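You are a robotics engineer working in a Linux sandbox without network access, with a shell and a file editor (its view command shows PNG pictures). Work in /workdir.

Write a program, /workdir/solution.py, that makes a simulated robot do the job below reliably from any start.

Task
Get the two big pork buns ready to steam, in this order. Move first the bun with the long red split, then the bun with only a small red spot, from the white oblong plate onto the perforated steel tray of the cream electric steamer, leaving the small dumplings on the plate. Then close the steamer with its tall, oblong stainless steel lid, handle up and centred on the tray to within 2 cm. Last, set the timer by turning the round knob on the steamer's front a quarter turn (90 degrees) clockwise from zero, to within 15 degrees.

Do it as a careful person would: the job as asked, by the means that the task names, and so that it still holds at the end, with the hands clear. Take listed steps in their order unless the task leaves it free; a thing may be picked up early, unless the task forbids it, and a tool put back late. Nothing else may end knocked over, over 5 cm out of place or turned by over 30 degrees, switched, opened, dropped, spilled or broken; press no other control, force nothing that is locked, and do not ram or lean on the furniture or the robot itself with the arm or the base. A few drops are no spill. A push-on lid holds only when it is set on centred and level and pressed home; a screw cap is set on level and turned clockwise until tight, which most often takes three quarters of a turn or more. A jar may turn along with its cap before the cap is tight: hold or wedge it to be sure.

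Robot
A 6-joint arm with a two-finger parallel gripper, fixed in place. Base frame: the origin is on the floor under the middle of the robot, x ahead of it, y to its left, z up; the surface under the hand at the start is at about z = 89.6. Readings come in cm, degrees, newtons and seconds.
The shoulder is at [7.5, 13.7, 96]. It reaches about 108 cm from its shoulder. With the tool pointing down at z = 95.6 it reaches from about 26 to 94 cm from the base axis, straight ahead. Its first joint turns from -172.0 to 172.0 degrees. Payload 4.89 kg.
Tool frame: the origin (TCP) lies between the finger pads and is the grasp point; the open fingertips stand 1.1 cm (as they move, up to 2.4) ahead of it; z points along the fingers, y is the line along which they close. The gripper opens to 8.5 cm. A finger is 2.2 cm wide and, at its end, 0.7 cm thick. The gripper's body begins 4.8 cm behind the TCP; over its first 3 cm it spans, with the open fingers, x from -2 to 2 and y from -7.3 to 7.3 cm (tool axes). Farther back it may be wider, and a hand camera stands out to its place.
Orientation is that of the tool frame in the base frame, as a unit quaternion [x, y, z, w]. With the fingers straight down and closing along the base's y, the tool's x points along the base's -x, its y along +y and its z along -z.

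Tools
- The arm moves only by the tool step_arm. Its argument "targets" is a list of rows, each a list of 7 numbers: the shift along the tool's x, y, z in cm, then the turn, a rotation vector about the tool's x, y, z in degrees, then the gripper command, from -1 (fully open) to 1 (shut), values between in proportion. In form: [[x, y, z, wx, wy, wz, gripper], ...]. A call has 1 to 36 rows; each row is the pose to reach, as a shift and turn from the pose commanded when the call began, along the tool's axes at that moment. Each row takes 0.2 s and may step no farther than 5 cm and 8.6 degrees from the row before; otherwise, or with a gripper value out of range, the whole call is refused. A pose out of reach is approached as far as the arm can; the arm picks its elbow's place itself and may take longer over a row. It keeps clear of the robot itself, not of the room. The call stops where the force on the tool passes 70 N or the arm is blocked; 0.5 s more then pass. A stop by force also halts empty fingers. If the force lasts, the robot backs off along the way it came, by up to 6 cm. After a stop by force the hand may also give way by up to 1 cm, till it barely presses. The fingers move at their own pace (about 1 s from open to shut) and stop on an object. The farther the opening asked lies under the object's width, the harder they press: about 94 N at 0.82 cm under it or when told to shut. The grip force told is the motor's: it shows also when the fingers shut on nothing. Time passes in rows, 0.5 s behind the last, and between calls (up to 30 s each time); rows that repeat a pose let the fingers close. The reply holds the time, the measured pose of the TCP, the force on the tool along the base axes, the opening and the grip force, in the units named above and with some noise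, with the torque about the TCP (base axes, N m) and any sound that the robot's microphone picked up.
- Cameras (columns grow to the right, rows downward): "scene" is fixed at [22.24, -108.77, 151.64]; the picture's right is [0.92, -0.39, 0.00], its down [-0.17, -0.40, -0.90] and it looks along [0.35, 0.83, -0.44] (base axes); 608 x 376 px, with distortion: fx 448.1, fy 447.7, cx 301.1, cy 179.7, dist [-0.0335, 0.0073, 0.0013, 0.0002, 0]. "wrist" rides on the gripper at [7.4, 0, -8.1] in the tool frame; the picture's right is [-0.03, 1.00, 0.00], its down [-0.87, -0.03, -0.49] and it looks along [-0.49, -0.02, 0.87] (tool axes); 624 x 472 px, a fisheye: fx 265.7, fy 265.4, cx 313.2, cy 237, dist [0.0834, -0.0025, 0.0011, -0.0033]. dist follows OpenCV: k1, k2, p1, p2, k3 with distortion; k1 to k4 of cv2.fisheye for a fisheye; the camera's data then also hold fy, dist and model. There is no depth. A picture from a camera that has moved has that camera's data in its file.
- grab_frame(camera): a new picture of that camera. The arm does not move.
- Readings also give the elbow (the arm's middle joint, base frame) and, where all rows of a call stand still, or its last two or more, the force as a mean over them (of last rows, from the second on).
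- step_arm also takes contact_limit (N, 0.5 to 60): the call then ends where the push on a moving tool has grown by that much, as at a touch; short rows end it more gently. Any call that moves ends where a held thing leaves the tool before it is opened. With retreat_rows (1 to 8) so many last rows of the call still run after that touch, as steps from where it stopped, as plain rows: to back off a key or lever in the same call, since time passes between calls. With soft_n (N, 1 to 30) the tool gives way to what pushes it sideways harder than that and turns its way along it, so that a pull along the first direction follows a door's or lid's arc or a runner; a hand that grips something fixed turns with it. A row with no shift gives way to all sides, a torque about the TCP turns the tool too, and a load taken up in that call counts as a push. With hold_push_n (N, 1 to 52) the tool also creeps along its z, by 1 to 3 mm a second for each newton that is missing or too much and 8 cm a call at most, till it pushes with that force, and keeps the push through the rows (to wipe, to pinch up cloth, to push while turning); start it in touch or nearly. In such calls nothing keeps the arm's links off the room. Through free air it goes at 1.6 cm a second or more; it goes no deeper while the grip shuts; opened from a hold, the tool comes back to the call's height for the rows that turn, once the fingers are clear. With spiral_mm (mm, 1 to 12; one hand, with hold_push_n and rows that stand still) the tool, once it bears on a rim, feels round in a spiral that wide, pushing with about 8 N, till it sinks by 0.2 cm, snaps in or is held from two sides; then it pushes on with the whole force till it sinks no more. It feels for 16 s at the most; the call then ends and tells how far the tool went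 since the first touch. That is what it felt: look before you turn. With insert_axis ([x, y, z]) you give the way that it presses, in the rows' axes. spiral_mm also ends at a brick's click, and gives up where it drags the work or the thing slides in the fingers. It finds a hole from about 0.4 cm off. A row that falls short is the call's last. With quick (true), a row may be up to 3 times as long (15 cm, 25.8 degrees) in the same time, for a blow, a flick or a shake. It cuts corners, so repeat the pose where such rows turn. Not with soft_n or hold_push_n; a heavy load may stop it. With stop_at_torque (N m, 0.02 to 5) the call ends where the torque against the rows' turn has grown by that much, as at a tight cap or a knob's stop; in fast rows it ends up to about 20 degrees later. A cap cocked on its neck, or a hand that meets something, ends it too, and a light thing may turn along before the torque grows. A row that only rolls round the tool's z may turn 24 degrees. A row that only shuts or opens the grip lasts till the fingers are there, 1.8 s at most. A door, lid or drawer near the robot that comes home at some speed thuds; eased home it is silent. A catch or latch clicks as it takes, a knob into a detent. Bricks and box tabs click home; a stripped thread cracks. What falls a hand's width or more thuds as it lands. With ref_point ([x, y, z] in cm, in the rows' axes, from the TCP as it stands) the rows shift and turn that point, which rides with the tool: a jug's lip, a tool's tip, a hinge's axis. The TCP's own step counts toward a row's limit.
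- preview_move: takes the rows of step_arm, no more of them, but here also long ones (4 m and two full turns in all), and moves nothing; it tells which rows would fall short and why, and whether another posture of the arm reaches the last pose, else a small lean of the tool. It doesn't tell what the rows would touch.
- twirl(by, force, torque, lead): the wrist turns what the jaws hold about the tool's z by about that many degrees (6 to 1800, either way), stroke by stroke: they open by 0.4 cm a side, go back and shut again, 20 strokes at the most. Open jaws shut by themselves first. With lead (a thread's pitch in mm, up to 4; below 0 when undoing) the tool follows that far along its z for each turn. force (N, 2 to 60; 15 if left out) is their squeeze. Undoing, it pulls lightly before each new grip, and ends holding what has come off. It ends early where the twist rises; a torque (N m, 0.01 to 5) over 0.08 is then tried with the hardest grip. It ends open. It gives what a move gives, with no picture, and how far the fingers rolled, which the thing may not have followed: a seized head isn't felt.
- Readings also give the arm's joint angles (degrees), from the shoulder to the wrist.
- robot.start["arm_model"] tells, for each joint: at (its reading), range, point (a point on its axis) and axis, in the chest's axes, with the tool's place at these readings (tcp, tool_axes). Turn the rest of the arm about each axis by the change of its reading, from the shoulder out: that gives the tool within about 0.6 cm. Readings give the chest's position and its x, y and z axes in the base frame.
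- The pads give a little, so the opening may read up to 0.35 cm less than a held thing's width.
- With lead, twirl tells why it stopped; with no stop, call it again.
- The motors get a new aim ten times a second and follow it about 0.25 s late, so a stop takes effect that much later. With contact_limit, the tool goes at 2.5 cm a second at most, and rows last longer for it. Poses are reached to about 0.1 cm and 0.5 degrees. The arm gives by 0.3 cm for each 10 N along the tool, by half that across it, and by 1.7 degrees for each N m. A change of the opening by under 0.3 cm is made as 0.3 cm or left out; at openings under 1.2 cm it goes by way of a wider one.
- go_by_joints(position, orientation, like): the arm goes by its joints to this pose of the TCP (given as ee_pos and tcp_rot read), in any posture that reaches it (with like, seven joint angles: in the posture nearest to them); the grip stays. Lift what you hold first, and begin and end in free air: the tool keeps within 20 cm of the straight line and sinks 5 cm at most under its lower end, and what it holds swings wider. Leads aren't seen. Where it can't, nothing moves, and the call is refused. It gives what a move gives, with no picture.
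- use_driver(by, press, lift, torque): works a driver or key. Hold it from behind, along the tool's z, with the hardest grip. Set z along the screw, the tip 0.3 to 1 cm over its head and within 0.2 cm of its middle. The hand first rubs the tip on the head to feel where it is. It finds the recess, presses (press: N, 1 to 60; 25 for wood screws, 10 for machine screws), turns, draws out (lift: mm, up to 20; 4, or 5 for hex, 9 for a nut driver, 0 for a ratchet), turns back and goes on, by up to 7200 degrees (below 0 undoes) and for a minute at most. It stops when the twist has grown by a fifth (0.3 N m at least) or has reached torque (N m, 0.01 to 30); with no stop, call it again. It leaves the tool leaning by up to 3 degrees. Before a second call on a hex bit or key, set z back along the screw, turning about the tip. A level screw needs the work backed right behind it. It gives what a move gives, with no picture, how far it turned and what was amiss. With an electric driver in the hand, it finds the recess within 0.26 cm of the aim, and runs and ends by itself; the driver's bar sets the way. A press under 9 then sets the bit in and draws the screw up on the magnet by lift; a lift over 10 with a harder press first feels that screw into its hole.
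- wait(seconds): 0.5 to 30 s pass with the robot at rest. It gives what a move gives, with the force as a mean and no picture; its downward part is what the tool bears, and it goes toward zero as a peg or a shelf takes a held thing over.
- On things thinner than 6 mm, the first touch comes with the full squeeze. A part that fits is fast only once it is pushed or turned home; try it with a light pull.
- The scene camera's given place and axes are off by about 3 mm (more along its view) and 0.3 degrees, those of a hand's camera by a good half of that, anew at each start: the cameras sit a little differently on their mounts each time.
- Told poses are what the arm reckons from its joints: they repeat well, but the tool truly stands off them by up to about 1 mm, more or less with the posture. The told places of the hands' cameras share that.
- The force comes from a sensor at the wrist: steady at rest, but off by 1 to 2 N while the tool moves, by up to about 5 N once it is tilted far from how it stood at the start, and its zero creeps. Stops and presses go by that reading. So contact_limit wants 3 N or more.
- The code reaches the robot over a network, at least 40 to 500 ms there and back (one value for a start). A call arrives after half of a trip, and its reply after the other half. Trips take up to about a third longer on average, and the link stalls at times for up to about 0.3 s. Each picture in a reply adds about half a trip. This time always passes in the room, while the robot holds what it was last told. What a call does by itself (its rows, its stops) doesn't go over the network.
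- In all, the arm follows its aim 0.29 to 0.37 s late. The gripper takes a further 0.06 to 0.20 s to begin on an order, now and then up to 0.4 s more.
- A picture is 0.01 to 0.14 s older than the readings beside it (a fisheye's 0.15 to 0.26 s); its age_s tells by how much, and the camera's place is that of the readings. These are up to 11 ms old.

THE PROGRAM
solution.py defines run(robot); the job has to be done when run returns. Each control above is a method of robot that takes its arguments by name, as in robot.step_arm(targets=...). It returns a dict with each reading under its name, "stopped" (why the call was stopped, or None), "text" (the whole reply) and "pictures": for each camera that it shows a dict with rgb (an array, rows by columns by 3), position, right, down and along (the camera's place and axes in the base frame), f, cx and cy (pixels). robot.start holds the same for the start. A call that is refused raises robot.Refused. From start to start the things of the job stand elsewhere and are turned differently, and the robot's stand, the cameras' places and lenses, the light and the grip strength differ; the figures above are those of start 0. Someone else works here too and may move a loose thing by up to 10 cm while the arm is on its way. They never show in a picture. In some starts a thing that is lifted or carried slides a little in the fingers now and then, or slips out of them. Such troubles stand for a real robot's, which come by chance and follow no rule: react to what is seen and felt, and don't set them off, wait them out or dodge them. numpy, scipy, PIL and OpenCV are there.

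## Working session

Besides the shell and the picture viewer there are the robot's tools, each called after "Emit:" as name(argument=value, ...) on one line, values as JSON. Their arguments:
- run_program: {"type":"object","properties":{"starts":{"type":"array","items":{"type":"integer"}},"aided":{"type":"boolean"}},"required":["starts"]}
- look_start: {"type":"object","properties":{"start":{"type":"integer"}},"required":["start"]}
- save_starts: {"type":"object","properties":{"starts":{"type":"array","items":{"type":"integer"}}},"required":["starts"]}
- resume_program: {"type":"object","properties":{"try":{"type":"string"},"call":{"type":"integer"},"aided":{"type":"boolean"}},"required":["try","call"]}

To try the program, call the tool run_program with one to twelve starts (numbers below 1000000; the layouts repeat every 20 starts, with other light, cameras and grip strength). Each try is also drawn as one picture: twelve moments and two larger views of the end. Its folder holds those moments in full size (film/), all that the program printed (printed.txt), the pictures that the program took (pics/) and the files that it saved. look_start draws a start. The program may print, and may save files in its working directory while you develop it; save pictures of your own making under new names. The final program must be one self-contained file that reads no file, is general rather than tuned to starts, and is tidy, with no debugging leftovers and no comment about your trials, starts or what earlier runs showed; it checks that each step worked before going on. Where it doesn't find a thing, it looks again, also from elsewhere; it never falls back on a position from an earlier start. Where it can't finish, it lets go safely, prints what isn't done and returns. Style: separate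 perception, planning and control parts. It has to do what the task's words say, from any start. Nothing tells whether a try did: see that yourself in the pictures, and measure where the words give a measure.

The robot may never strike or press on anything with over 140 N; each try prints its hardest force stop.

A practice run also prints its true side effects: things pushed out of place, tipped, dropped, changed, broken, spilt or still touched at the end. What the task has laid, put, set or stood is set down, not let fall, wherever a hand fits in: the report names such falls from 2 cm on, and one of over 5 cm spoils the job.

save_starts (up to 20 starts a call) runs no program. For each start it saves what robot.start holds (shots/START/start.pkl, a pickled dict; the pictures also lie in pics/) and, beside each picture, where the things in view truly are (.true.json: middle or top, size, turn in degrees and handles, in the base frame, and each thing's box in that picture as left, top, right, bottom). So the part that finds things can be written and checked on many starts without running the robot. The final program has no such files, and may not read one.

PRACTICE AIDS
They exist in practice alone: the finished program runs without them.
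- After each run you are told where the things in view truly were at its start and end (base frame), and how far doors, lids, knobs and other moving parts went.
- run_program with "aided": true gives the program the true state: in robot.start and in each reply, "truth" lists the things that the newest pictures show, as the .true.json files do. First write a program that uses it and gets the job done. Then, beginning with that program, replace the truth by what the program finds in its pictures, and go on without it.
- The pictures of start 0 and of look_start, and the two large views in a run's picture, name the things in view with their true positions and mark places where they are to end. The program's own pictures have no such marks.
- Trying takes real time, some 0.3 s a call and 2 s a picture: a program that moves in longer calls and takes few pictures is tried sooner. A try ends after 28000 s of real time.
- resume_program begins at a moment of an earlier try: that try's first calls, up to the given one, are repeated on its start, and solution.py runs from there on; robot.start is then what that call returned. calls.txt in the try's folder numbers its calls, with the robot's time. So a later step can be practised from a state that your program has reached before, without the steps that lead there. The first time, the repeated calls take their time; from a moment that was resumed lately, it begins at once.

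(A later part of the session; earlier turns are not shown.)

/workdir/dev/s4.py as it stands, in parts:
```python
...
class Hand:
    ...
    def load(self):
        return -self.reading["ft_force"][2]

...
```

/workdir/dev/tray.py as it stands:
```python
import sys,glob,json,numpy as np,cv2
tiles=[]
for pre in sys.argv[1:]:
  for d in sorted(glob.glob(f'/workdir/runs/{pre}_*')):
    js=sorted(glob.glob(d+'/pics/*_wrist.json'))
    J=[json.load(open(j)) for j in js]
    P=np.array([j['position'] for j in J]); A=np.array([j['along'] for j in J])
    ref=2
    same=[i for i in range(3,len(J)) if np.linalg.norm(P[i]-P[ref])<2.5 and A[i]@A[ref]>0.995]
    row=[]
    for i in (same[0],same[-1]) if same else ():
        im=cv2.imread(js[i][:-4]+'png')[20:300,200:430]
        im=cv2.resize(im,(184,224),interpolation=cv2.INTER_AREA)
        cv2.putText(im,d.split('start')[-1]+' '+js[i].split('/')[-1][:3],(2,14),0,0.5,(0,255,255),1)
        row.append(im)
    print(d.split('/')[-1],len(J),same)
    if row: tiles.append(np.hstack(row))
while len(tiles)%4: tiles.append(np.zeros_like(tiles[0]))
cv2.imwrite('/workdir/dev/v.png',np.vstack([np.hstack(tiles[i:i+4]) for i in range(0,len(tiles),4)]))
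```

View /workdir/dev/v.png

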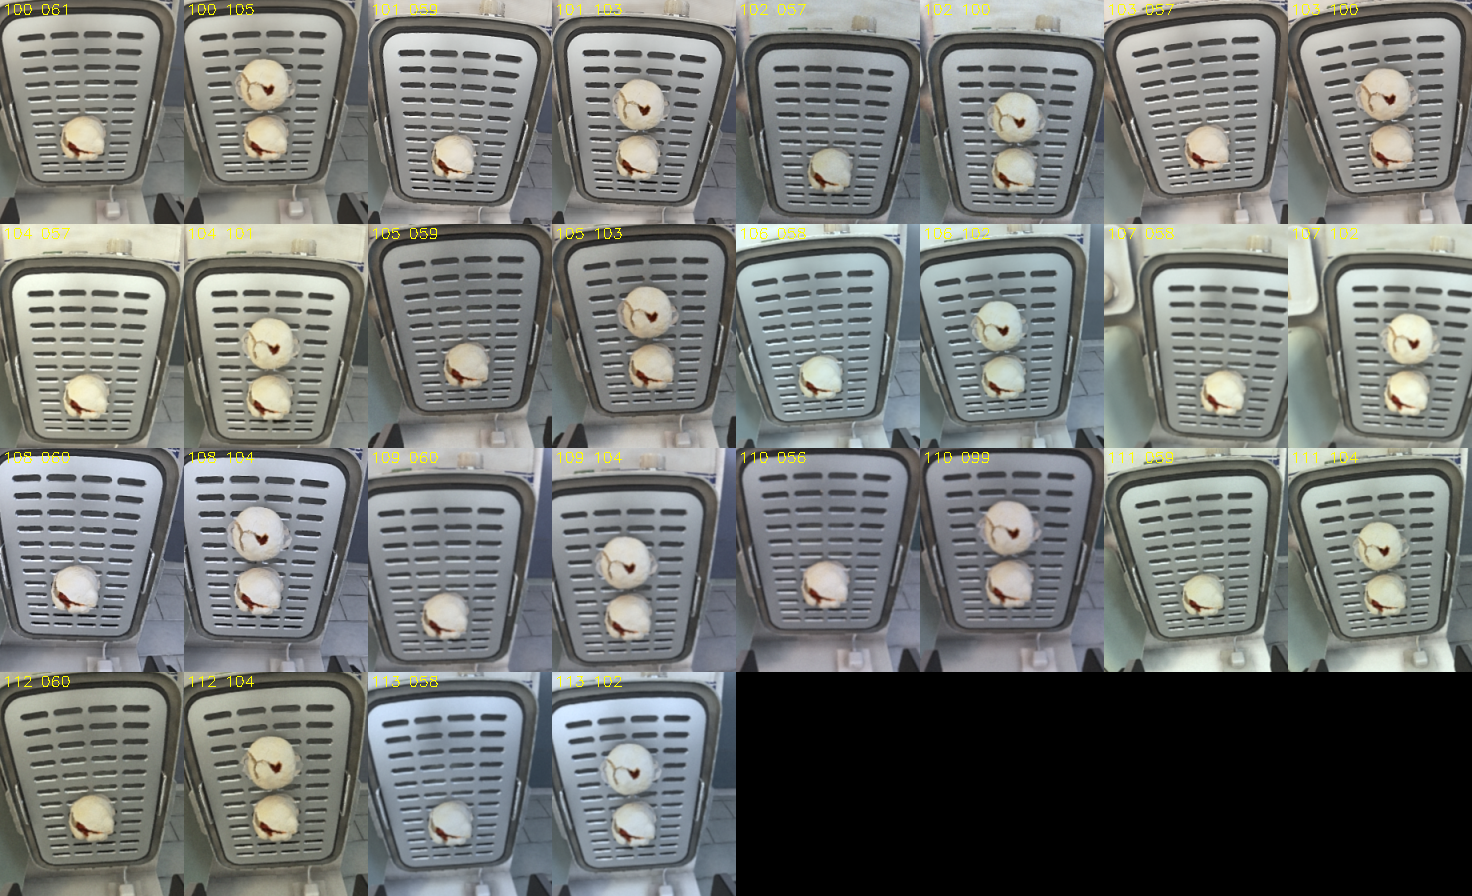

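Emit:
run_program(starts=[114,115,116,117,118,119,4721,38062,150343,402917,688135,973508])

```text
start 114: the program ran to its end; ended at 254 s after 129 calls; force stops 0; side effects: none; picture: runs/017_start114/film.png
truly, at the start (base frame, cm): split pork bun middle [69.0, -39.0, 91.6]; steaming tray top [87.6, -18.1, 102.1], turned 83.0 degrees; round pork bun middle [74.8, -39.8, 91.5]; stainless steel steamer lid middle [41.6, -64.9, 98.0], turned -6.0 degrees; steamer timer knob middle [72.3, -12.5, 96.7], turned to 0.0 degrees (shut 0.0, open 270.0)
truly, at the end (base frame, cm): stainless steel steamer lid middle [87.5, -18.2, 109.7], turned 83.0 degrees; steamer timer knob middle [72.2, -12.5, 96.7], turned to 90.4 degrees (shut 0.0, open 270.0); keep-warm button middle [72.3, -17.8, 94.9], slid to -0.0 (shut 0.0, open 0.2); start button middle [71.9, -21.3, 94.9], slid to -0.0 (shut 0.0, open 0.2); food steamer middle [87.5, -18.1, 95.6], turned -97.0 degrees; top left unit drawer middle [61.3, -27.0, 76.4], slid to 0.0 (shut 0.0, open 47.5); blue-striped tea towel middle [90.4, -17.8, 89.5], its own corners [[68.1, -0.9, 89.4], [68.2, -1.5, 89.6], [115.9, -6.7, 89.5], [115.8, -6.5, 89.4]], 51% lying open; left browning dial middle [81.5, -40.5, 100.2], turned to 48.0 degrees (shut 0.0, open 240.0); left reheat button middle [82.1, -39.5, 94.6], slid to -0.0 (shut 0.0, open 0.2); shumai dumpling middle [71.0, -44.5, 91.1]; oblong dumpling plate middle [71.8, -44.1, 90.4], turned -94.0 degrees; shumai dumpling middle [68.4, -46.4, 91.1]; baking paper middle [71.3, -46.4, 90.0], its own corners [[66.7, -38.2, 90.1], [65.5, -53.7, 90.6], [76.0, -54.5, 90.3], [77.2, -39.0, 90.0]], 100% lying open; left frozen button middle [81.9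, -42.7, 94.6], slid to -0.0 (shut 0.0, open 0.2); shumai dumpling middle [74.8, -45.4, 90.9]; shumai dumpling middle [71.3, -48.0, 91.2]
truly, parts that move: steamer timer knob turns from 0 (shut) to 270 (open) degrees: 0 at the start, 0 to 91.1 on the way, 90.4 at the end; keep-warm button slides from 0 (shut) to 2 (open) mm: -0 at the start, -0 to -0 on the way, -0 at the end; start button slides from 0 (shut) to 2 (open) mm: -0 at the start, -0 to -0 on the way, -0 at the end; left browning dial turns from 0 (shut) to 240 (open) degrees: 48 at the start, 48 to 48 on the way, 48 at the end; left toaster lever slides from 0 (shut) to 64 (open) mm: -0 at the start, -0 to -0 on the way, -0 at the end; left reheat button slides from 0 (shut) to 2 (open) mm: -0 at the start, -0 to -0 on the way, -0 at the end; left frozen button slides from 0 (shut) to 2 (open) mm: -0 at the start, -0 to -0 on the way, -0 at the end; left stop button slides from 0 (shut) to 2 (open) mm: -0 at the start, -0 to -0 on the way, -0 at the end
Done: move the bun with the long split onto the tray
Done: move the bun with the small spot onto the tray
Done: close the steamer
Done: set the timer

start 115: the program ran to its end; ended at 214 s after 127 calls; force stops 0; side effects: none; picture: runs/017_start115/film.png
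truly, at the start (base frame, cm): split pork bun middle [69.1, -21.3, 92.1]; steaming tray top [84.1, 2.3, 102.5], turned 92.0 degrees; round pork bun middle [75.0, -21.2, 91.9]; stainless steel steamer lid middle [43.4, -29.1, 98.4], turned -6.0 degrees; steamer timer knob middle [68.0, 5.3, 97.1], turned to 0.0 degrees (shut 0.0, open 270.0); keep-warm button middle [69.0, 0.1, 95.3], slid to -0.0 (shut 0.0, open 0.2); start button middle [69.2, -3.4, 95.3], slid to -0.0 (shut 0.0, open 0.2); steaming tray middle [84.1, 2.3, 102.6], turned 92.0 degrees
truly, at the end (base frame, cm): stainless steel steamer lid middle [84.0, 2.4, 110.1], turned 92.0 degrees; steamer timer knob middle [68.0, 5.4, 97.1], turned to 90.1 degrees (shut 0.0, open 270.0); keep-warm button middle [69.0, 0.1, 95.3], slid to -0.0 (shut 0.0, open 0.2); start button middle [69.1, -3.4, 95.3], slid to -0.0 (shut 0.0, open 0.2); food steamer middle [84.0, 2.3, 96.1], turned -88.0 degrees; top left unit drawer middle [59.5, -10.7, 76.8], slid to 0.0 (shut 0.0, open 47.5); blue-striped tea towel middle [86.8, 3.0, 89.9], its own corners [[62.1, 16.1, 89.9], [62.3, 15.5, 90.1], [110.2, 18.1, 90.0], [110.1, 18.4, 89.9]], 51% lying open; left browning dial middle [81.6, -20.7, 100.6], turned to 48.0 degrees (shut 0.0, open 240.0); left reheat button middle [82.1, -19.7, 95.0], slid to -0.0 (shut 0.0, open 0.2); shumai dumpling middle [71.9, -26.5, 91.5]; oblong dumpling plate middle [72.7, -25.9, 90.9], turned -85.0 degrees; shumai dumpling middle [69.7, -28.7, 91.5]; baking paper middle [72.6, -28.2, 90.4], its own corners [[66.7, -20.8, 90.5], [68.0, -36.3, 91.0], [78.5, -35.5, 90.8], [77.3, -20.0, 90.4]], 100% lying open; left frozen button middle [82.4, -22.9, 95.0], slid to -0.0 (shut 0.0, open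 0.2); shumai dumpling middle [75.8, -26.7, 91.4]; shumai dumpling middle [72.8, -29.8, 91.6]
truly, parts that move: steamer timer knob turns from 0 (shut) to 270 (open) degrees: 0 at the start, 0 to 90.1 on the way, 90.1 at the end; keep-warm button slides from 0 (shut) to 2 (open) mm: -0 at the start, -0 to -0 on the way, -0 at the end; start button slides from 0 (shut) to 2 (open) mm: -0 at the start, -0 to -0 on the way, -0 at the end; left browning dial turns from 0 (shut) to 240 (open) degrees: 48 at the start, 48 to 48 on the way, 48 at the end; left reheat button slides from 0 (shut) to 2 (open) mm: -0 at the start, -0 to -0 on the way, -0 at the end; left frozen button slides from 0 (shut) to 2 (open) mm: -0 at the start, -0 to -0 on the way, -0 at the end; left toaster lever slides from 0 (shut) to 64 (open) mm: -0 at the start, -0 to -0 on the way, -0 at the end; left stop button slides from 0 (shut) to 2 (open) mm: -0 at the start, -0 to -0 on the way, -0 at the end
Done: move the bun with the long split onto the tray
Done: move the bun with the small spot onto the tray
Done: close the steamer
Done: set the timer

start 116: the program ran to its end; ended at 213 s after 130 calls; force stops 0; side effects: none; picture: runs/017_start116/film.png
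truly, at the start (base frame, cm): split pork bun middle [72.0, -36.5, 92.8]; steaming tray top [88.7, -14.1, 103.2], turned 88.0 degrees; round pork bun middle [77.8, -36.8, 92.7]; stainless steel steamer lid middle [48.6, -64.6, 99.1], turned 0.0 degrees; steamer timer knob middle [73.0, -9.8, 97.8], turned to 0.0 degrees (shut 0.0, open 270.0)
truly, at the end (base frame, cm): stainless steel steamer lid middle [88.7, -14.1, 110.8], turned 87.0 degrees; steamer timer knob middle [72.9, -9.8, 97.8], turned to 90.4 degrees (shut 0.0, open 270.0); keep-warm button middle [73.5, -15.0, 96.0], slid to -0.0 (shut 0.0, open 0.2); start button middle [73.4, -18.5, 96.0], slid to -0.0 (shut 0.0, open 0.2); food steamer middle [88.6, -14.0, 96.8], turned -93.0 degrees; top left unit drawer middle [63.2, -25.0, 77.5], slid to 0.0 (shut 0.0, open 47.5); blue-striped tea towel middle [91.5, -13.6, 90.6], its own corners [[67.9, 1.5, 90.6], [68.1, 0.9, 90.8], [116.1, -0.4, 90.7], [115.9, -0.2, 90.6]], 51% lying open; left browning dial middle [84.4, -36.9, 101.3], turned to 48.0 degrees (shut 0.0, open 240.0); left reheat button middle [85.0, -35.8, 95.7], slid to -0.0 (shut 0.0, open 0.2); shumai dumpling middle [74.3, -41.8, 92.3]; oblong dumpling plate middle [75.1, -41.3, 91.6], turned -90.0 degrees; shumai dumpling middle [71.9, -43.8, 92.3]; baking paper middle [74.8, -43.6, 91.2], its own corners [[69.5, -35.8, 91.4], [69.6, -51.2, 91.6], [80.1, -51.4, 91.4], [80.1, -35.8, 91.2]], 100% lying open; left frozen button middle [85.0, -39.0, 95.7], slid to -0.0 (shut 0.0, open 0.2); shumai dumpling middle [78.2, -42.3, 92.1]; shumai dumpling middle [74.9, -45.2, 92.4]
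truly, parts that move: steamer timer knob turns from 0 (shut) to 270 (open) degrees: 0 at the start, 0 to 90.4 on the way, 90.4 at the end; keep-warm button slides from 0 (shut) to 2 (open) mm: -0 at the start, -0 to -0 on the way, -0 at the end; start button slides from 0 (shut) to 2 (open) mm: -0 at the start, -0 to -0 on the way, -0 at the end; left browning dial turns from 0 (shut) to 240 (open) degrees: 48 at the start, 48 to 48 on the way, 48 at the end; left toaster lever slides from 0 (shut) to 64 (open) mm: -0 at the start, -0 to -0 on the way, -0 at the end; left reheat button slides from 0 (shut) to 2 (open) mm: -0 at the start, -0 to -0 on the way, -0 at the end; left frozen button slides from 0 (shut) to 2 (open) mm: -0 at the start, -0 to -0 on the way, -0 at the end; left stop button slides from 0 (shut) to 2 (open) mm: -0 at the start, -0 to -0 on the way, -0 at the end
Done: move the bun with the long split onto the tray
Done: move the bun with the small spot onto the tray
Done: close the steamer
Done: set the timer

start 117: the program ran to its end; ended at 236 s after 134 calls; force stops 0; side effects: none; picture: runs/017_start117/film.png
truly, at the start (base frame, cm): split pork bun middle [71.8, -26.7, 92.2]; steaming tray top [88.0, -3.9, 102.7], turned 89.0 degrees; round pork bun middle [77.6, -26.9, 92.1]; stainless steel steamer lid middle [46.5, -28.4, 98.5], turned -1.0 degrees; steamer timer knob middle [72.2, 0.0, 97.3], turned to 0.0 degrees (shut 0.0, open 270.0)
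truly, at the end (base frame, cm): stainless steel steamer lid middle [87.9, -3.9, 110.2], turned 89.0 degrees; steamer timer knob middle [72.2, 0.0, 97.2], turned to 89.6 degrees (shut 0.0, open 270.0); keep-warm button middle [72.9, -5.3, 95.4], slid to -0.0 (shut 0.0, open 0.2); start button middle [72.8, -8.8, 95.4], slid to -0.0 (shut 0.0, open 0.2); food steamer middle [88.0, -3.9, 96.2], turned -91.0 degrees; blue-striped tea towel middle [90.8, -3.4, 90.0], its own corners [[66.9, 11.1, 90.0], [67.0, 10.5, 90.2], [115.1, 10.3, 90.1], [114.9, 10.6, 90.0]], 51% lying open; left browning dial middle [84.2, -26.8, 100.7], turned to 48.0 degrees (shut 0.0, open 240.0); left reheat button middle [84.8, -25.8, 95.1], slid to -0.0 (shut 0.0, open 0.2); shumai dumpling middle [74.2, -32.0, 91.7]; oblong dumpling plate middle [75.0, -31.5, 91.0], turned -89.0 degrees; shumai dumpling middle [71.8, -34.1, 91.7]; baking paper middle [74.8, -33.7, 90.6], its own corners [[69.3, -26.1, 90.8], [69.7, -41.7, 90.7], [80.3, -41.4, 90.7], [79.8, -25.8, 90.6]], 100% lying open; left frozen button middle [84.9, -29.0, 95.1], slid to -0.0 (shut 0.0, open 0.2); shumai dumpling middle [78.1, -32.4, 91.5]; shumai dumpling middle [74.9, -35.3, 91.8]; shumai dumpling middle [71.8, -38.2, 91.7]
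truly, parts that move: steamer timer knob turns from 0 (shut) to 270 (open) degrees: 0 at the start, 0 to 89.6 on the way, 89.6 at the end; keep-warm button slides from 0 (shut) to 2 (open) mm: -0 at the start, -0 to -0 on the way, -0 at the end; start button slides from 0 (shut) to 2 (open) mm: -0 at the start, -0 to -0 on the way, -0 at the end; left browning dial turns from 0 (shut) to 240 (open) degrees: 48 at the start, 48 to 48 on the way, 48 at the end; left reheat button slides from 0 (shut) to 2 (open) mm: -0 at the start, -0 to -0 on the way, -0 at the end; left toaster lever slides from 0 (shut) to 64 (open) mm: -0 at the start, -0 to -0 on the way, -0 at the end; left frozen button slides from 0 (shut) to 2 (open) mm: -0 at the start, -0 to -0 on the way, -0 at the end; left stop button slides from 0 (shut) to 2 (open) mm: -0 at the start, -0 to -0 on the way, -0 at the end
Done: move the bun with the long split onto the tray
Done: move the bun with the small spot onto the tray
Done: close the steamer
Done: set the timer

start 118: the program ran to its end; ended at 239 s after 127 calls; force stops 0; side effects: none; picture: runs/017_start118/film.png
truly, at the start (base frame, cm): split pork bun middle [68.3, -31.7, 91.4]; steaming tray top [85.0, -9.3, 101.8], turned 88.0 degrees; round pork bun middle [74.2, -32.0, 91.3]; stainless steel steamer lid middle [40.2, -46.8, 97.7], turned -2.0 degrees; steamer timer knob middle [69.3, -5.1, 96.4], turned to 0.0 degrees (shut 0.0, open 270.0)
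truly, at the end (base frame, cm): stainless steel steamer lid middle [85.0, -9.3, 109.4], turned 87.0 degrees; steamer timer knob middle [69.2, -5.0, 96.4], turned to 90.3 degrees (shut 0.0, open 270.0); keep-warm button middle [69.8, -10.3, 94.6], slid to -0.0 (shut 0.0, open 0.2); start button middle [69.7, -13.8, 94.6], slid to -0.0 (shut 0.0, open 0.2); food steamer middle [84.9, -9.3, 95.3], turned -92.0 degrees; blue-striped tea towel middle [87.8, -8.8, 89.2], its own corners [[64.1, 6.2, 89.2], [64.3, 5.6, 89.3], [112.3, 4.5, 89.3], [112.2, 4.8, 89.2]], 51% lying open; left browning dial middle [80.8, -32.1, 99.9], turned to 48.0 degrees (shut 0.0, open 240.0); left reheat button middle [81.4, -31.1, 94.3], slid to -0.0 (shut 0.0, open 0.2); shumai dumpling middle [70.7, -37.1, 90.9]; oblong dumpling plate middle [71.5, -36.6, 90.2], turned -90.0 degrees; shumai dumpling middle [68.3, -39.1, 90.8]; baking paper middle [71.3, -38.8, 89.8], its own corners [[65.9, -31.1, 89.9], [66.1, -46.6, 90.4], [76.6, -46.5, 90.1], [76.5, -31.0, 89.7]], 100% lying open; left frozen button middle [81.4, -34.3, 94.3], slid to -0.0 (shut 0.0, open 0.2); shumai dumpling middle [74.6, -37.6, 90.7]; shumai dumpling middle [71.3, -40.4, 90.9]; shumai dumpling middle [68.2, -43.2, 90.8]
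truly, parts that move: steamer timer knob turns from 0 (shut) to 270 (open) degrees: 0 at the start, 0 to 90.3 on the way, 90.3 at the end; left browning dial turns from 0 (shut) to 240 (open) degrees: 48 at the start, 48 to 48 on the way, 48 at the end; keep-warm button slides from 0 (shut) to 2 (open) mm: -0 at the start, -0 to -0 on the way, -0 at the end; start button slides from 0 (shut) to 2 (open) mm: -0 at the start, -0 to -0 on the way, -0 at the end; left toaster lever slides from 0 (shut) to 64 (open) mm: -0 at the start, -0 to -0 on the way, -0 at the end; left reheat button slides from 0 (shut) to 2 (open) mm: -0 at the start, -0 to -0 on the way, -0 at the end; left frozen button slides from 0 (shut) to 2 (open) mm: -0 at the start, -0 to -0 on the way, -0 at the end; left stop button slides from 0 (shut) to 2 (open) mm: -0 at the start, -0 to -0 on the way, -0 at the end
Done: move the bun with the long split onto the tray
Done: move the bun with the small spot onto the tray
Done: close the steamer
Done: set the timer

start 119: the program ran to its end; ended at 206 s after 128 calls; force stops 0; side effects: none; picture: runs/017_start119/film.png
truly, at the start (base frame, cm): split pork bun middle [74.7, -25.1, 93.0]; steaming tray top [90.2, -1.8, 103.5], turned 91.0 degrees; round pork bun middle [80.5, -25.1, 92.9]; stainless steel steamer lid middle [49.3, -26.4, 99.3], turned -5.0 degrees; steamer timer knob middle [74.2, 1.6, 98.1], turned to 0.0 degrees (shut 0.0, open 270.0)
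truly, at the end (base frame, cm): stainless steel steamer lid middle [90.0, -1.7, 111.0], turned 91.0 degrees; steamer timer knob middle [74.2, 1.6, 98.0], turned to 90.6 degrees (shut 0.0, open 270.0); keep-warm button middle [75.1, -3.6, 96.2], slid to -0.0 (shut 0.0, open 0.2); start button middle [75.1, -7.1, 96.2], slid to -0.0 (shut 0.0, open 0.2); food steamer middle [90.1, -1.8, 97.0], turned -89.0 degrees; top left unit drawer middle [65.4, -14.2, 77.7], slid to 0.0 (shut 0.0, open 47.5); blue-striped tea towel middle [92.9, -1.1, 90.9], its own corners [[68.5, 12.6, 90.8], [68.7, 12.0, 91.0], [116.7, 13.4, 90.9], [116.6, 13.7, 90.8]], 51% lying open; left browning dial middle [87.2, -24.8, 101.5], turned to 48.0 degrees (shut 0.0, open 240.0); left reheat button middle [87.7, -23.7, 95.9], slid to -0.0 (shut 0.0, open 0.2); shumai dumpling middle [77.4, -30.3, 92.4]; oblong dumpling plate middle [78.1, -29.7, 91.8], turned -87.0 degrees; shumai dumpling middle [75.0, -32.4, 92.4]; baking paper middle [78.0, -32.0, 91.4], its own corners [[72.2, -24.6, 91.6], [73.2, -40.0, 91.9], [83.8, -39.4, 91.6], [82.7, -23.9, 91.3]], 100% lying open; left frozen button middle [87.9, -26.9, 95.9], slid to -0.0 (shut 0.0, open 0.2); shumai dumpling middle [81.3, -30.5, 92.3]; shumai dumpling middle [78.2, -33.6, 92.5]
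truly, parts that move: steamer timer knob turns from 0 (shut) to 270 (open) degrees: 0 at the start, 0 to 90.6 on the way, 90.6 at the end; keep-warm button slides from 0 (shut) to 2 (open) mm: -0 at the start, -0 to -0 on the way, -0 at the end; start button slides from 0 (shut) to 2 (open) mm: -0 at the start, -0 to -0 on the way, -0 at the end; left browning dial turns from 0 (shut) to 240 (open) degrees: 48 at the start, 48 to 48 on the way, 48 at the end; left reheat button slides from 0 (shut) to 2 (open) mm: -0 at the start, -0 to -0 on the way, -0 at the end; left toaster lever slides from 0 (shut) to 64 (open) mm: -0 at the start, -0 to -0 on the way, -0 at the end; left frozen button slides from 0 (shut) to 2 (open) mm: -0 at the start, -0 to -0 on the way, -0 at the end; left stop button slides from 0 (shut) to 2 (open) mm: -0 at the start, -0 to -0 on the way, -0 at the end
Done: move the bun with the long split onto the tray
Done: move the bun with the small spot onto the tray
Done: close the steamer
Done: set the timer

start 4721: the program ran to its end; ended at 219 s after 128 calls; force stops 0; side effects: none; picture: runs/017_start4721/film.png
truly, at the start (base frame, cm): split pork bun middle [70.7, -33.1, 92.0]; steaming tray top [86.8, -10.3, 102.4], turned 89.0 degrees; round pork bun middle [76.5, -33.3, 91.8]; stainless steel steamer lid middle [48.9, -46.6, 98.3], turned 2.0 degrees; steamer timer knob middle [71.0, -6.4, 97.0], turned to 0.0 degrees (shut 0.0, open 270.0)
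truly, at the end (base frame, cm): stainless steel steamer lid middle [86.6, -10.2, 110.0], turned 89.0 degrees; steamer timer knob middle [70.9, -6.4, 96.9], turned to 89.6 degrees (shut 0.0, open 270.0); keep-warm button middle [71.6, -11.7, 95.1], slid to -0.0 (shut 0.0, open 0.2); start button middle [71.6, -15.2, 95.1], slid to -0.0 (shut 0.0, open 0.2); food steamer middle [86.7, -10.3, 95.9], turned -91.0 degrees; blue-striped tea towel middle [89.6, -9.7, 89.8], its own corners [[65.5, 4.7, 89.7], [65.7, 4.1, 89.9], [113.7, 4.1, 89.8], [113.6, 4.4, 89.7]], 51% lying open; left browning dial middle [83.2, -33.2, 100.4], turned to 48.0 degrees (shut 0.0, open 240.0); shumai dumpling middle [73.2, -38.4, 91.4]; left reheat button middle [83.7, -32.2, 94.8], slid to -0.0 (shut 0.0, open 0.2); oblong dumpling plate middle [74.0, -37.9, 90.8], turned -88.0 degrees; shumai dumpling middle [70.8, -40.5, 91.4]; baking paper middle [73.8, -40.2, 90.3], its own corners [[68.2, -32.5, 90.4], [68.8, -48.1, 90.8], [79.3, -47.8, 90.6], [78.8, -32.2, 90.3]], 100% lying open; shumai dumpling middle [77.0, -38.8, 91.3]; left frozen button middle [83.8, -35.4, 94.8], slid to -0.0 (shut 0.0, open 0.2); shumai dumpling middle [73.9, -41.7, 91.5]; shumai dumpling middle [70.8, -44.6, 91.4]
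truly, parts that move: steamer timer knob turns from 0 (shut) to 270 (open) degrees: 0 at the start, 0 to 89.6 on the way, 89.6 at the end; keep-warm button slides from 0 (shut) to 2 (open) mm: -0 at the start, -0 to -0 on the way, -0 at the end; start button slides from 0 (shut) to 2 (open) mm: -0 at the start, -0 to -0 on the way, -0 at the end; left browning dial turns from 0 (shut) to 240 (open) degrees: 48 at the start, 48 to 48 on the way, 48 at the end; left toaster lever slides from 0 (shut) to 64 (open) mm: -0 at the start, -0 to -0 on the way, -0 at the end; left reheat button slides from 0 (shut) to 2 (open) mm: -0 at the start, -0 to -0 on the way, -0 at the end; left frozen button slides from 0 (shut) to 2 (open) mm: -0 at the start, -0 to -0 on the way, -0 at the end; left stop button slides from 0 (shut) to 2 (open) mm: -0 at the start, -0 to -0 on the way, -0 at the end
Done: move the bun with the long split onto the tray
Done: move the bun with the small spot onto the tray
Done: close the steamer
Done: set the timer

start 38062: the program ran to its end; ended at 227 s after 131 calls; force stops 0; side effects: none; picture: runs/017_start38062/film.png
truly, at the start (base frame, cm): split pork bun middle [73.2, -34.2, 91.7]; steaming tray top [90.5, -12.2, 102.1], turned 86.0 degrees; round pork bun middle [79.0, -34.7, 91.5]; stainless steel steamer lid middle [49.3, -66.1, 98.0], turned -5.0 degrees; steamer timer knob middle [74.9, -7.6, 96.7], turned to 0.0 degrees (shut 0.0, open 270.0); keep-warm button middle [75.4, -12.9, 94.9], slid to -0.0 (shut 0.0, open 0.2); start button middle [75.1, -16.4, 94.9], slid to -0.0 (shut 0.0, open 0.2)
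truly, at the end (base frame, cm): stainless steel steamer lid middle [90.5, -12.2, 109.7], turned 86.0 degrees; steamer timer knob middle [74.9, -7.6, 96.7], turned to 90.3 degrees (shut 0.0, open 270.0); keep-warm button middle [75.3, -12.9, 94.9], slid to -0.0 (shut 0.0, open 0.2); start button middle [75.1, -16.3, 94.9], slid to -0.0 (shut 0.0, open 0.2); food steamer middle [90.4, -12.2, 95.6], turned -94.0 degrees; top left unit drawer middle [64.8, -22.6, 76.4], slid to 0.0 (shut 0.0, open 47.5); blue-striped tea towel middle [93.3, -11.8, 89.5], its own corners [[70.1, 3.8, 89.4], [70.3, 3.2, 89.6], [118.2, 0.7, 89.5], [118.1, 1.0, 89.4]], 51% lying open; left browning dial middle [85.7, -34.9, 100.1], turned to 48.0 degrees (shut 0.0, open 240.0); left reheat button middle [86.3, -33.9, 94.5], slid to -0.0 (shut 0.0, open 0.2); shumai dumpling middle [75.4, -39.6, 91.1]; oblong dumpling plate middle [76.3, -39.2, 90.5], turned -91.0 degrees; shumai dumpling middle [72.9, -41.6, 91.1]; baking paper middle [75.9, -41.4, 90.0], its own corners [[70.8, -33.5, 90.2], [70.5, -49.1, 90.4], [81.1, -49.2, 89.9], [81.3, -33.7, 90.0]], 100% lying open; shumai dumpling middle [79.2, -40.2, 91.0]; left frozen button middle [86.3, -37.1, 94.5], slid to -0.0 (shut 0.0, open 0.2); shumai dumpling middle [76.0, -43.0, 91.2]
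truly, parts that move: steamer timer knob turns from 0 (shut) to 270 (open) degrees: 0 at the start, 0 to 90.3 on the way, 90.3 at the end; keep-warm button slides from 0 (shut) to 2 (open) mm: -0 at the start, -0 to -0 on the way, -0 at the end; start button slides from 0 (shut) to 2 (open) mm: -0 at the start, -0 to -0 on the way, -0 at the end; left browning dial turns from 0 (shut) to 240 (open) degrees: 48 at the start, 48 to 48 on the way, 48 at the end; left toaster lever slides from 0 (shut) to 64 (open) mm: -0 at the start, -0 to -0 on the way, -0 at the end; left reheat button slides from 0 (shut) to 2 (open) mm: -0 at the start, -0 to -0 on the way, -0 at the end; left frozen button slides from 0 (shut) to 2 (open) mm: -0 at the start, -0 to -0 on the way, -0 at the end; left stop button slides from 0 (shut) to 2 (open) mm: -0 at the start, -0 to -0 on the way, -0 at the end
Done: move the bun with the long split onto the tray
Done: move the bun with the small spot onto the tray
Done: close the steamer
Done: set the timer

start 150343: the program ran to its end; ended at 324 s after 181 calls; force stops 0; side effects: none; picture: runs/017_start150343/film.png
truly, at the start (base frame, cm): split pork bun middle [63.9, -34.7, 91.4]; steaming tray top [82.3, -13.6, 101.8], turned 84.0 degrees; round pork bun middle [69.7, -35.5, 91.2]; stainless steel steamer lid middle [36.7, -71.0, 97.7], turned -7.0 degrees; steamer timer knob middle [66.9, -8.2, 96.4], turned to 0.0 degrees (shut 0.0, open 270.0)
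truly, at the end (base frame, cm): stainless steel steamer lid middle [81.9, -13.6, 109.4], turned 84.0 degrees; steamer timer knob middle [66.7, -8.2, 96.4], turned to 90.2 degrees (shut 0.0, open 270.0); keep-warm button middle [66.9, -13.5, 94.6], slid to -0.0 (shut 0.0, open 0.2); start button middle [66.5, -17.0, 94.6], slid to -0.0 (shut 0.0, open 0.2); food steamer middle [82.1, -13.6, 95.3], turned -97.0 degrees; blue-striped tea towel middle [85.0, -13.4, 89.2], its own corners [[62.7, 3.4, 89.2], [63.0, 2.5, 89.3], [110.4, -2.0, 89.3], [110.3, -1.8, 89.2]], 51% lying open; left browning dial middle [76.3, -36.0, 99.9], turned to 48.0 degrees (shut 0.0, open 240.0); shumai dumpling middle [65.8, -40.2, 90.8]; left reheat button middle [76.9, -35.1, 94.3], slid to -0.0 (shut 0.0, open 0.2); oblong dumpling plate middle [66.7, -39.8, 90.2], turned -94.0 degrees; shumai dumpling middle [63.3, -42.1, 90.8]; baking paper middle [66.2, -42.0, 89.8], its own corners [[61.5, -33.9, 90.0], [60.5, -49.2, 90.2], [71.0, -50.2, 89.9], [72.1, -34.6, 89.7]], 100% lying open; shumai dumpling middle [69.6, -41.0, 90.7]; left frozen button middle [76.8, -38.3, 94.3], slid to -0.0 (shut 0.0, open 0.2); shumai dumpling middle [66.2, -43.6, 90.9]; shumai dumpling middle [62.9, -46.1, 90.8]
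truly, parts that move: steamer timer knob turns from 0 (shut) to 270 (open) degrees: 0 at the start, 0 to 90.2 on the way, 90.2 at the end; keep-warm button slides from 0 (shut) to 2 (open) mm: -0 at the start, -0 to -0 on the way, -0 at the end; start button slides from 0 (shut) to 2 (open) mm: -0 at the start, -0 to -0 on the way, -0 at the end; left browning dial turns from 0 (shut) to 240 (open) degrees: 48 at the start, 48 to 48 on the way, 48 at the end; left toaster lever slides from 0 (shut) to 64 (open) mm: -0 at the start, -0 to -0 on the way, -0 at the end; left reheat button slides from 0 (shut) to 2 (open) mm: -0 at the start, -0 to -0 on the way, -0 at the end; left frozen button slides from 0 (shut) to 2 (open) mm: -0 at the start, -0 to -0 on the way, -0 at the end; left stop button slides from 0 (shut) to 2 (open) mm: -0 at the start, -0 to -0 on the way, -0 at the end
Done: move the bun with the long split onto the tray
Done: move the bun with the small spot onto the tray
Done: close the steamer
Done: set the timer

start 402917: the program ran to its end; ended at 216 s after 128 calls; force stops 0; side effects: none; picture: runs/017_start402917/film.png
truly, at the start (base frame, cm): split pork bun middle [71.7, -26.7, 92.2]; steaming tray top [88.0, -4.0, 102.7], turned 89.0 degrees; round pork bun middle [77.6, -26.9, 92.1]; stainless steel steamer lid middle [46.5, -28.4, 98.5], turned -1.0 degrees; steamer timer knob middle [72.2, 0.0, 97.3], turned to 0.0 degrees (shut 0.0, open 270.0)
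truly, at the end (base frame, cm): stainless steel steamer lid middle [87.9, -4.0, 110.2], turned 88.0 degrees; steamer timer knob middle [72.1, 0.0, 97.2], turned to 89.9 degrees (shut 0.0, open 270.0); keep-warm button middle [72.8, -5.3, 95.4], slid to -0.0 (shut 0.0, open 0.2); start button middle [72.7, -8.8, 95.4], slid to -0.0 (shut 0.0, open 0.2); food steamer middle [87.9, -4.0, 96.2], turned -91.0 degrees; blue-striped tea towel middle [90.8, -3.4, 90.1], its own corners [[66.9, 11.1, 90.0], [67.1, 10.5, 90.2], [115.0, 10.3, 90.1], [114.9, 10.5, 90.0]], 51% lying open; left browning dial middle [84.2, -26.9, 100.7], turned to 48.0 degrees (shut 0.0, open 240.0); left reheat button middle [84.8, -25.8, 95.1], slid to -0.0 (shut 0.0, open 0.2); shumai dumpling middle [74.2, -32.0, 91.7]; oblong dumpling plate middle [75.0, -31.5, 91.0], turned -89.0 degrees; shumai dumpling middle [71.8, -34.1, 91.7]; baking paper middle [74.8, -33.8, 90.6], its own corners [[69.2, -26.1, 90.8], [69.7, -41.7, 90.7], [80.3, -41.4, 90.7], [79.8, -25.8, 90.6]], 100% lying open; shumai dumpling middle [78.0, -32.4, 91.5]; left frozen button middle [84.9, -29.0, 95.1], slid to -0.0 (shut 0.0, open 0.2); shumai dumpling middle [74.9, -35.4, 91.8]; shumai dumpling middle [71.8, -38.2, 91.7]
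truly, parts that move: steamer timer knob turns from 0 (shut) to 270 (open) degrees: 0 at the start, 0 to 89.9 on the way, 89.9 at the end; keep-warm button slides from 0 (shut) to 2 (open) mm: -0 at the start, -0 to -0 on the way, -0 at the end; start button slides from 0 (shut) to 2 (open) mm: -0 at the start, -0 to -0 on the way, -0 at the end; left browning dial turns from 0 (shut) to 240 (open) degrees: 48 at the start, 48 to 48 on the way, 48 at the end; left reheat button slides from 0 (shut) to 2 (open) mm: -0 at the start, -0 to -0 on the way, -0 at the end; left toaster lever slides from 0 (shut) to 64 (open) mm: -0 at the start, -0 to -0 on the way, -0 at the end; left frozen button slides from 0 (shut) to 2 (open) mm: -0 at the start, -0 to -0 on the way, -0 at the end; left stop button slides from 0 (shut) to 2 (open) mm: -0 at the start, -0 to -0 on the way, -0 at the end
Done: move the bun with the long split onto the tray
Done: move the bun with the small spot onto the tray
Done: close the steamer
Done: set the timer

start 688135: the program ran to its end; ended at 222 s after 131 calls; force stops 0; side effects: none; picture: runs/017_start688135/film.png
truly, at the start (base frame, cm): split pork bun middle [69.1, -21.3, 92.1]; steaming tray top [84.1, 2.3, 102.5], turned 92.0 degrees; round pork bun middle [75.0, -21.2, 91.9]; stainless steel steamer lid middle [43.4, -29.1, 98.4], turned -6.0 degrees; steamer timer knob middle [68.0, 5.3, 97.1], turned to 0.0 degrees (shut 0.0, open 270.0)
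truly, at the end (base frame, cm): stainless steel steamer lid middle [84.0, 2.4, 110.1], turned 92.0 degrees; steamer timer knob middle [68.0, 5.3, 97.1], turned to 89.6 degrees (shut 0.0, open 270.0); keep-warm button middle [69.0, 0.1, 95.3], slid to -0.0 (shut 0.0, open 0.2); start button middle [69.2, -3.4, 95.3], slid to -0.0 (shut 0.0, open 0.2); food steamer middle [84.0, 2.3, 96.1], turned -88.0 degrees; blue-striped tea towel middle [86.8, 3.0, 89.9], its own corners [[62.1, 16.1, 89.9], [62.3, 15.6, 90.1], [110.2, 18.1, 90.0], [110.1, 18.4, 89.9]], 51% lying open; left browning dial middle [81.6, -20.7, 100.6], turned to 48.0 degrees (shut 0.0, open 240.0); left reheat button middle [82.1, -19.7, 95.0], slid to -0.0 (shut 0.0, open 0.2); shumai dumpling middle [71.9, -26.5, 91.5]; oblong dumpling plate middle [72.7, -25.9, 90.9], turned -85.0 degrees; shumai dumpling middle [69.7, -28.7, 91.5]; shumai dumpling middle [75.7, -26.7, 91.4]; baking paper middle [72.6, -28.2, 90.4], its own corners [[66.7, -20.8, 90.5], [68.0, -36.3, 91.0], [78.5, -35.5, 90.8], [77.3, -20.0, 90.4]], 100% lying open; left frozen button middle [82.4, -22.9, 95.0], slid to -0.0 (shut 0.0, open 0.2); shumai dumpling middle [72.8, -29.8, 91.6]; shumai dumpling middle [69.9, -32.8, 91.5]
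truly, parts that move: steamer timer knob turns from 0 (shut) to 270 (open) degrees: 0 at the start, 0 to 89.6 on the way, 89.6 at the end; start button slides from 0 (shut) to 2 (open) mm: -0 at the start, -0 to -0 on the way, -0 at the end; keep-warm button slides from 0 (shut) to 2 (open) mm: -0 at the start, -0 to -0 on the way, -0 at the end; left browning dial turns from 0 (shut) to 240 (open) degrees: 48 at the start, 48 to 48 on the way, 48 at the end; left reheat button slides from 0 (shut) to 2 (open) mm: -0 at the start, -0 to -0 on the way, -0 at the end; left frozen button slides from 0 (shut) to 2 (open) mm: -0 at the start, -0 to -0 on the way, -0 at the end; left toaster lever slides from 0 (shut) to 64 (open) mm: -0 at the start, -0 to -0 on the way, -0 at the end; left stop button slides from 0 (shut) to 2 (open) mm: -0 at the start, -0 to -0 on the way, -0 at the end
Done: move the bun with the long split onto the tray
Done: move the bun with the small spot onto the tray
Done: close the steamer
Done: set the timer

start 973508: the program ran to its end; ended at 241 s after 134 calls; force stops 0; side effects: none; picture: runs/017_start973508/film.png
truly, at the start (base frame, cm): split pork bun middle [70.7, -26.7, 92.8]; steaming tray top [84.2, -2.2, 103.3], turned 96.0 degrees; round pork bun middle [76.5, -26.2, 92.7]; stainless steel steamer lid middle [51.7, -47.1, 99.2], turned 5.0 degrees; steamer timer knob middle [68.0, -0.1, 97.9], turned to 0.0 degrees (shut 0.0, open 270.0)
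truly, at the end (base frame, cm): stainless steel steamer lid middle [83.9, -2.2, 110.9], turned 95.0 degrees; steamer timer knob middle [68.0, 0.0, 97.9], turned to 90.5 degrees (shut 0.0, open 270.0); keep-warm button middle [69.3, -5.2, 96.1], slid to -0.0 (shut 0.0, open 0.2); start button middle [69.6, -8.7, 96.1], slid to -0.0 (shut 0.0, open 0.2); food steamer middle [84.1, -2.1, 96.8], turned -85.0 degrees; top left unit drawer middle [60.5, -16.6, 77.6], slid to 0.0 (shut 0.0, open 47.5); blue-striped tea towel middle [86.9, -1.3, 90.7], its own corners [[61.5, 10.3, 90.6], [61.9, 9.6, 90.8], [109.4, 15.1, 90.7], [109.2, 15.4, 90.6]], 51% lying open; left browning dial middle [83.1, -25.3, 101.4], turned to 48.0 degrees (shut 0.0, open 240.0); left reheat button middle [83.5, -24.3, 95.8], slid to -0.0 (shut 0.0, open 0.2); shumai dumpling middle [73.8, -31.6, 92.3]; oblong dumpling plate middle [74.5, -31.1, 91.7], turned -82.0 degrees; shumai dumpling middle [71.6, -34.0, 92.3]; baking paper middle [74.5, -33.4, 91.2], its own corners [[68.2, -26.4, 91.3], [70.6, -41.7, 92.0], [80.8, -40.4, 91.4], [78.7, -24.9, 91.2]], 100% lying open; left frozen button middle [84.0, -27.4, 95.8], slid to -0.0 (shut 0.0, open 0.2); shumai dumpling middle [77.8, -31.7, 92.1]; shumai dumpling middle [74.8, -34.9, 92.4]
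truly, parts that move: steamer timer knob turns from 0 (shut) to 270 (open) degrees: 0 at the start, 0 to 90.5 on the way, 90.5 at the end; keep-warm button slides from 0 (shut) to 2 (open) mm: -0 at the start, -0 to -0 on the way, -0 at the end; start button slides from 0 (shut) to 2 (open) mm: -0 at the start, -0 to -0 on the way, -0 at the end; left browning dial turns from 0 (shut) to 240 (open) degrees: 48 at the start, 48 to 48 on the way, 48 at the end; left reheat button slides from 0 (shut) to 2 (open) mm: -0 at the start, -0 to -0 on the way, -0 at the end; left frozen button slides from 0 (shut) to 2 (open) mm: -0 at the start, -0 to -0 on the way, -0 at the end; left toaster lever slides from 0 (shut) to 64 (open) mm: -0 at the start, -0 to -0 on the way, -0 at the end; left stop button slides from 0 (shut) to 2 (open) mm: -0 at the start, -0 to -0 on the way, -0 at the end
Done: move the bun with the long split onto the tray
Done: move the bun with the small spot onto the tray
Done: close the steamer
Done: set the timer
```

```bash
cd /workdir && python3 dev/tray.py 017 && cp dev/v.png dev/v2.png && cat > dev/allp.py <<'E'
import sys,glob,json,numpy as np,cv2
d=glob.glob(f'/workdir/runs/{sys.argv[1]}')[0]; lo,hi=int(sys.argv[2]),int(sys.argv[3])
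tiles=[]
for j in sorted(glob.glob(d+'/pics/*_wrist.json')):
    n=int(j.split('/')[-1][:3]); J=json.load(open(j))
    print(n,J['position'],end=' | ')
    if lo<=n<=hi:
        im=cv2.resize(cv2.imread(j[:-4]+'png'),(312,236),interpolation=cv2.INTER_AREA)
        cv2.putText(im,str(n),(2,14),0,0.5,(0,255,255),1); tiles.append(im)
while len(tiles)%5: tiles.append(np.zeros_like(tiles[0]))
cv2.imwrite('/workdir/dev/v.png',np.vstack([np.hstack(tiles[i:i+5]) for i in range(0,len(tiles),5)]))
E
python3 dev/allp.py 017_start150343 20 140
```

```text
017_start114 27 [10, 15, 16, 17]
017_start115 27 [10, 15, 16, 17]
017_start116 27 [10, 15, 16, 17]
017_start117 29 [10, 15, 16, 17]
017_start118 27 [10, 15, 16, 17]
017_start119 27 [10, 15, 16, 17]
017_start150343 37 [10, 15, 16, 17]
017_start38062 27 [10, 15, 16, 17]
017_start402917 27 [10, 15, 16, 17]
017_start4721 27 [10, 15, 16, 17]
017_start688135 28 [11, 16, 17, 18]
017_start973508 28 [10, 15, 16, 17]
0 [24.45, -21.36, 140.42] | 3 [54.88, -2.51, 131.02] | 8 [68.24, -11.83, 125.65] | 13 [38.09, -55.24, 135.6] | 17 [60.98, -27.56, 128.41] | 20 [55.06, -29.95, 122.27] | 24 [55.07, -30.04, 122.28] | 30 [56.21, -33.67, 106.44] | 37 [56.32, -33.59, 100.91] | 46 [51.99, -10.31, 115.26] | 58 [68.35, -11.83, 125.66] | 62 [60.8, -30.65, 122.19] | 68 [59.04, -34.1, 104.52] | 75 [60.18, -34.25, 99.13] | 84 [51.77, -10.31, 115.26] | 95 [68.35, -11.77, 125.62] | 98 [68.33, -11.91, 125.6] | 102 [68.34, -11.86, 125.63] | 106 [29.68, -65.79, 121.54] | 109 [29.44, -66.55, 118.05] | 114 [29.37, -67.58, 113.63] | 128 [38.13, -55.2, 135.67] | 131 [30.28, -63.13, 121.34] | 135 [29.86, -64.03, 117.97] | 139 [29.85, -65.09, 113.66] | 149 [47.84, -18.19, 137.35] | 152 [71.67, -20.38, 137.74] | 156 [77.89, -20.96, 129.43] | 165 [77.14, -21.02, 133.09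] | 168 [76.87, -20.97, 133.44] | 171 [77.75, -21.05, 130.14] | 176 [78.8, -21.13, 125.68] | 185 [72.1, -20.55, 137.27] | 188 [78.42, -21.14, 129.13] | 197 [77.22, -20.99, 133.53] | 204 [54.17, -7.57, 105.62] | 216 [54.31, -7.41, 105.68] | 
```

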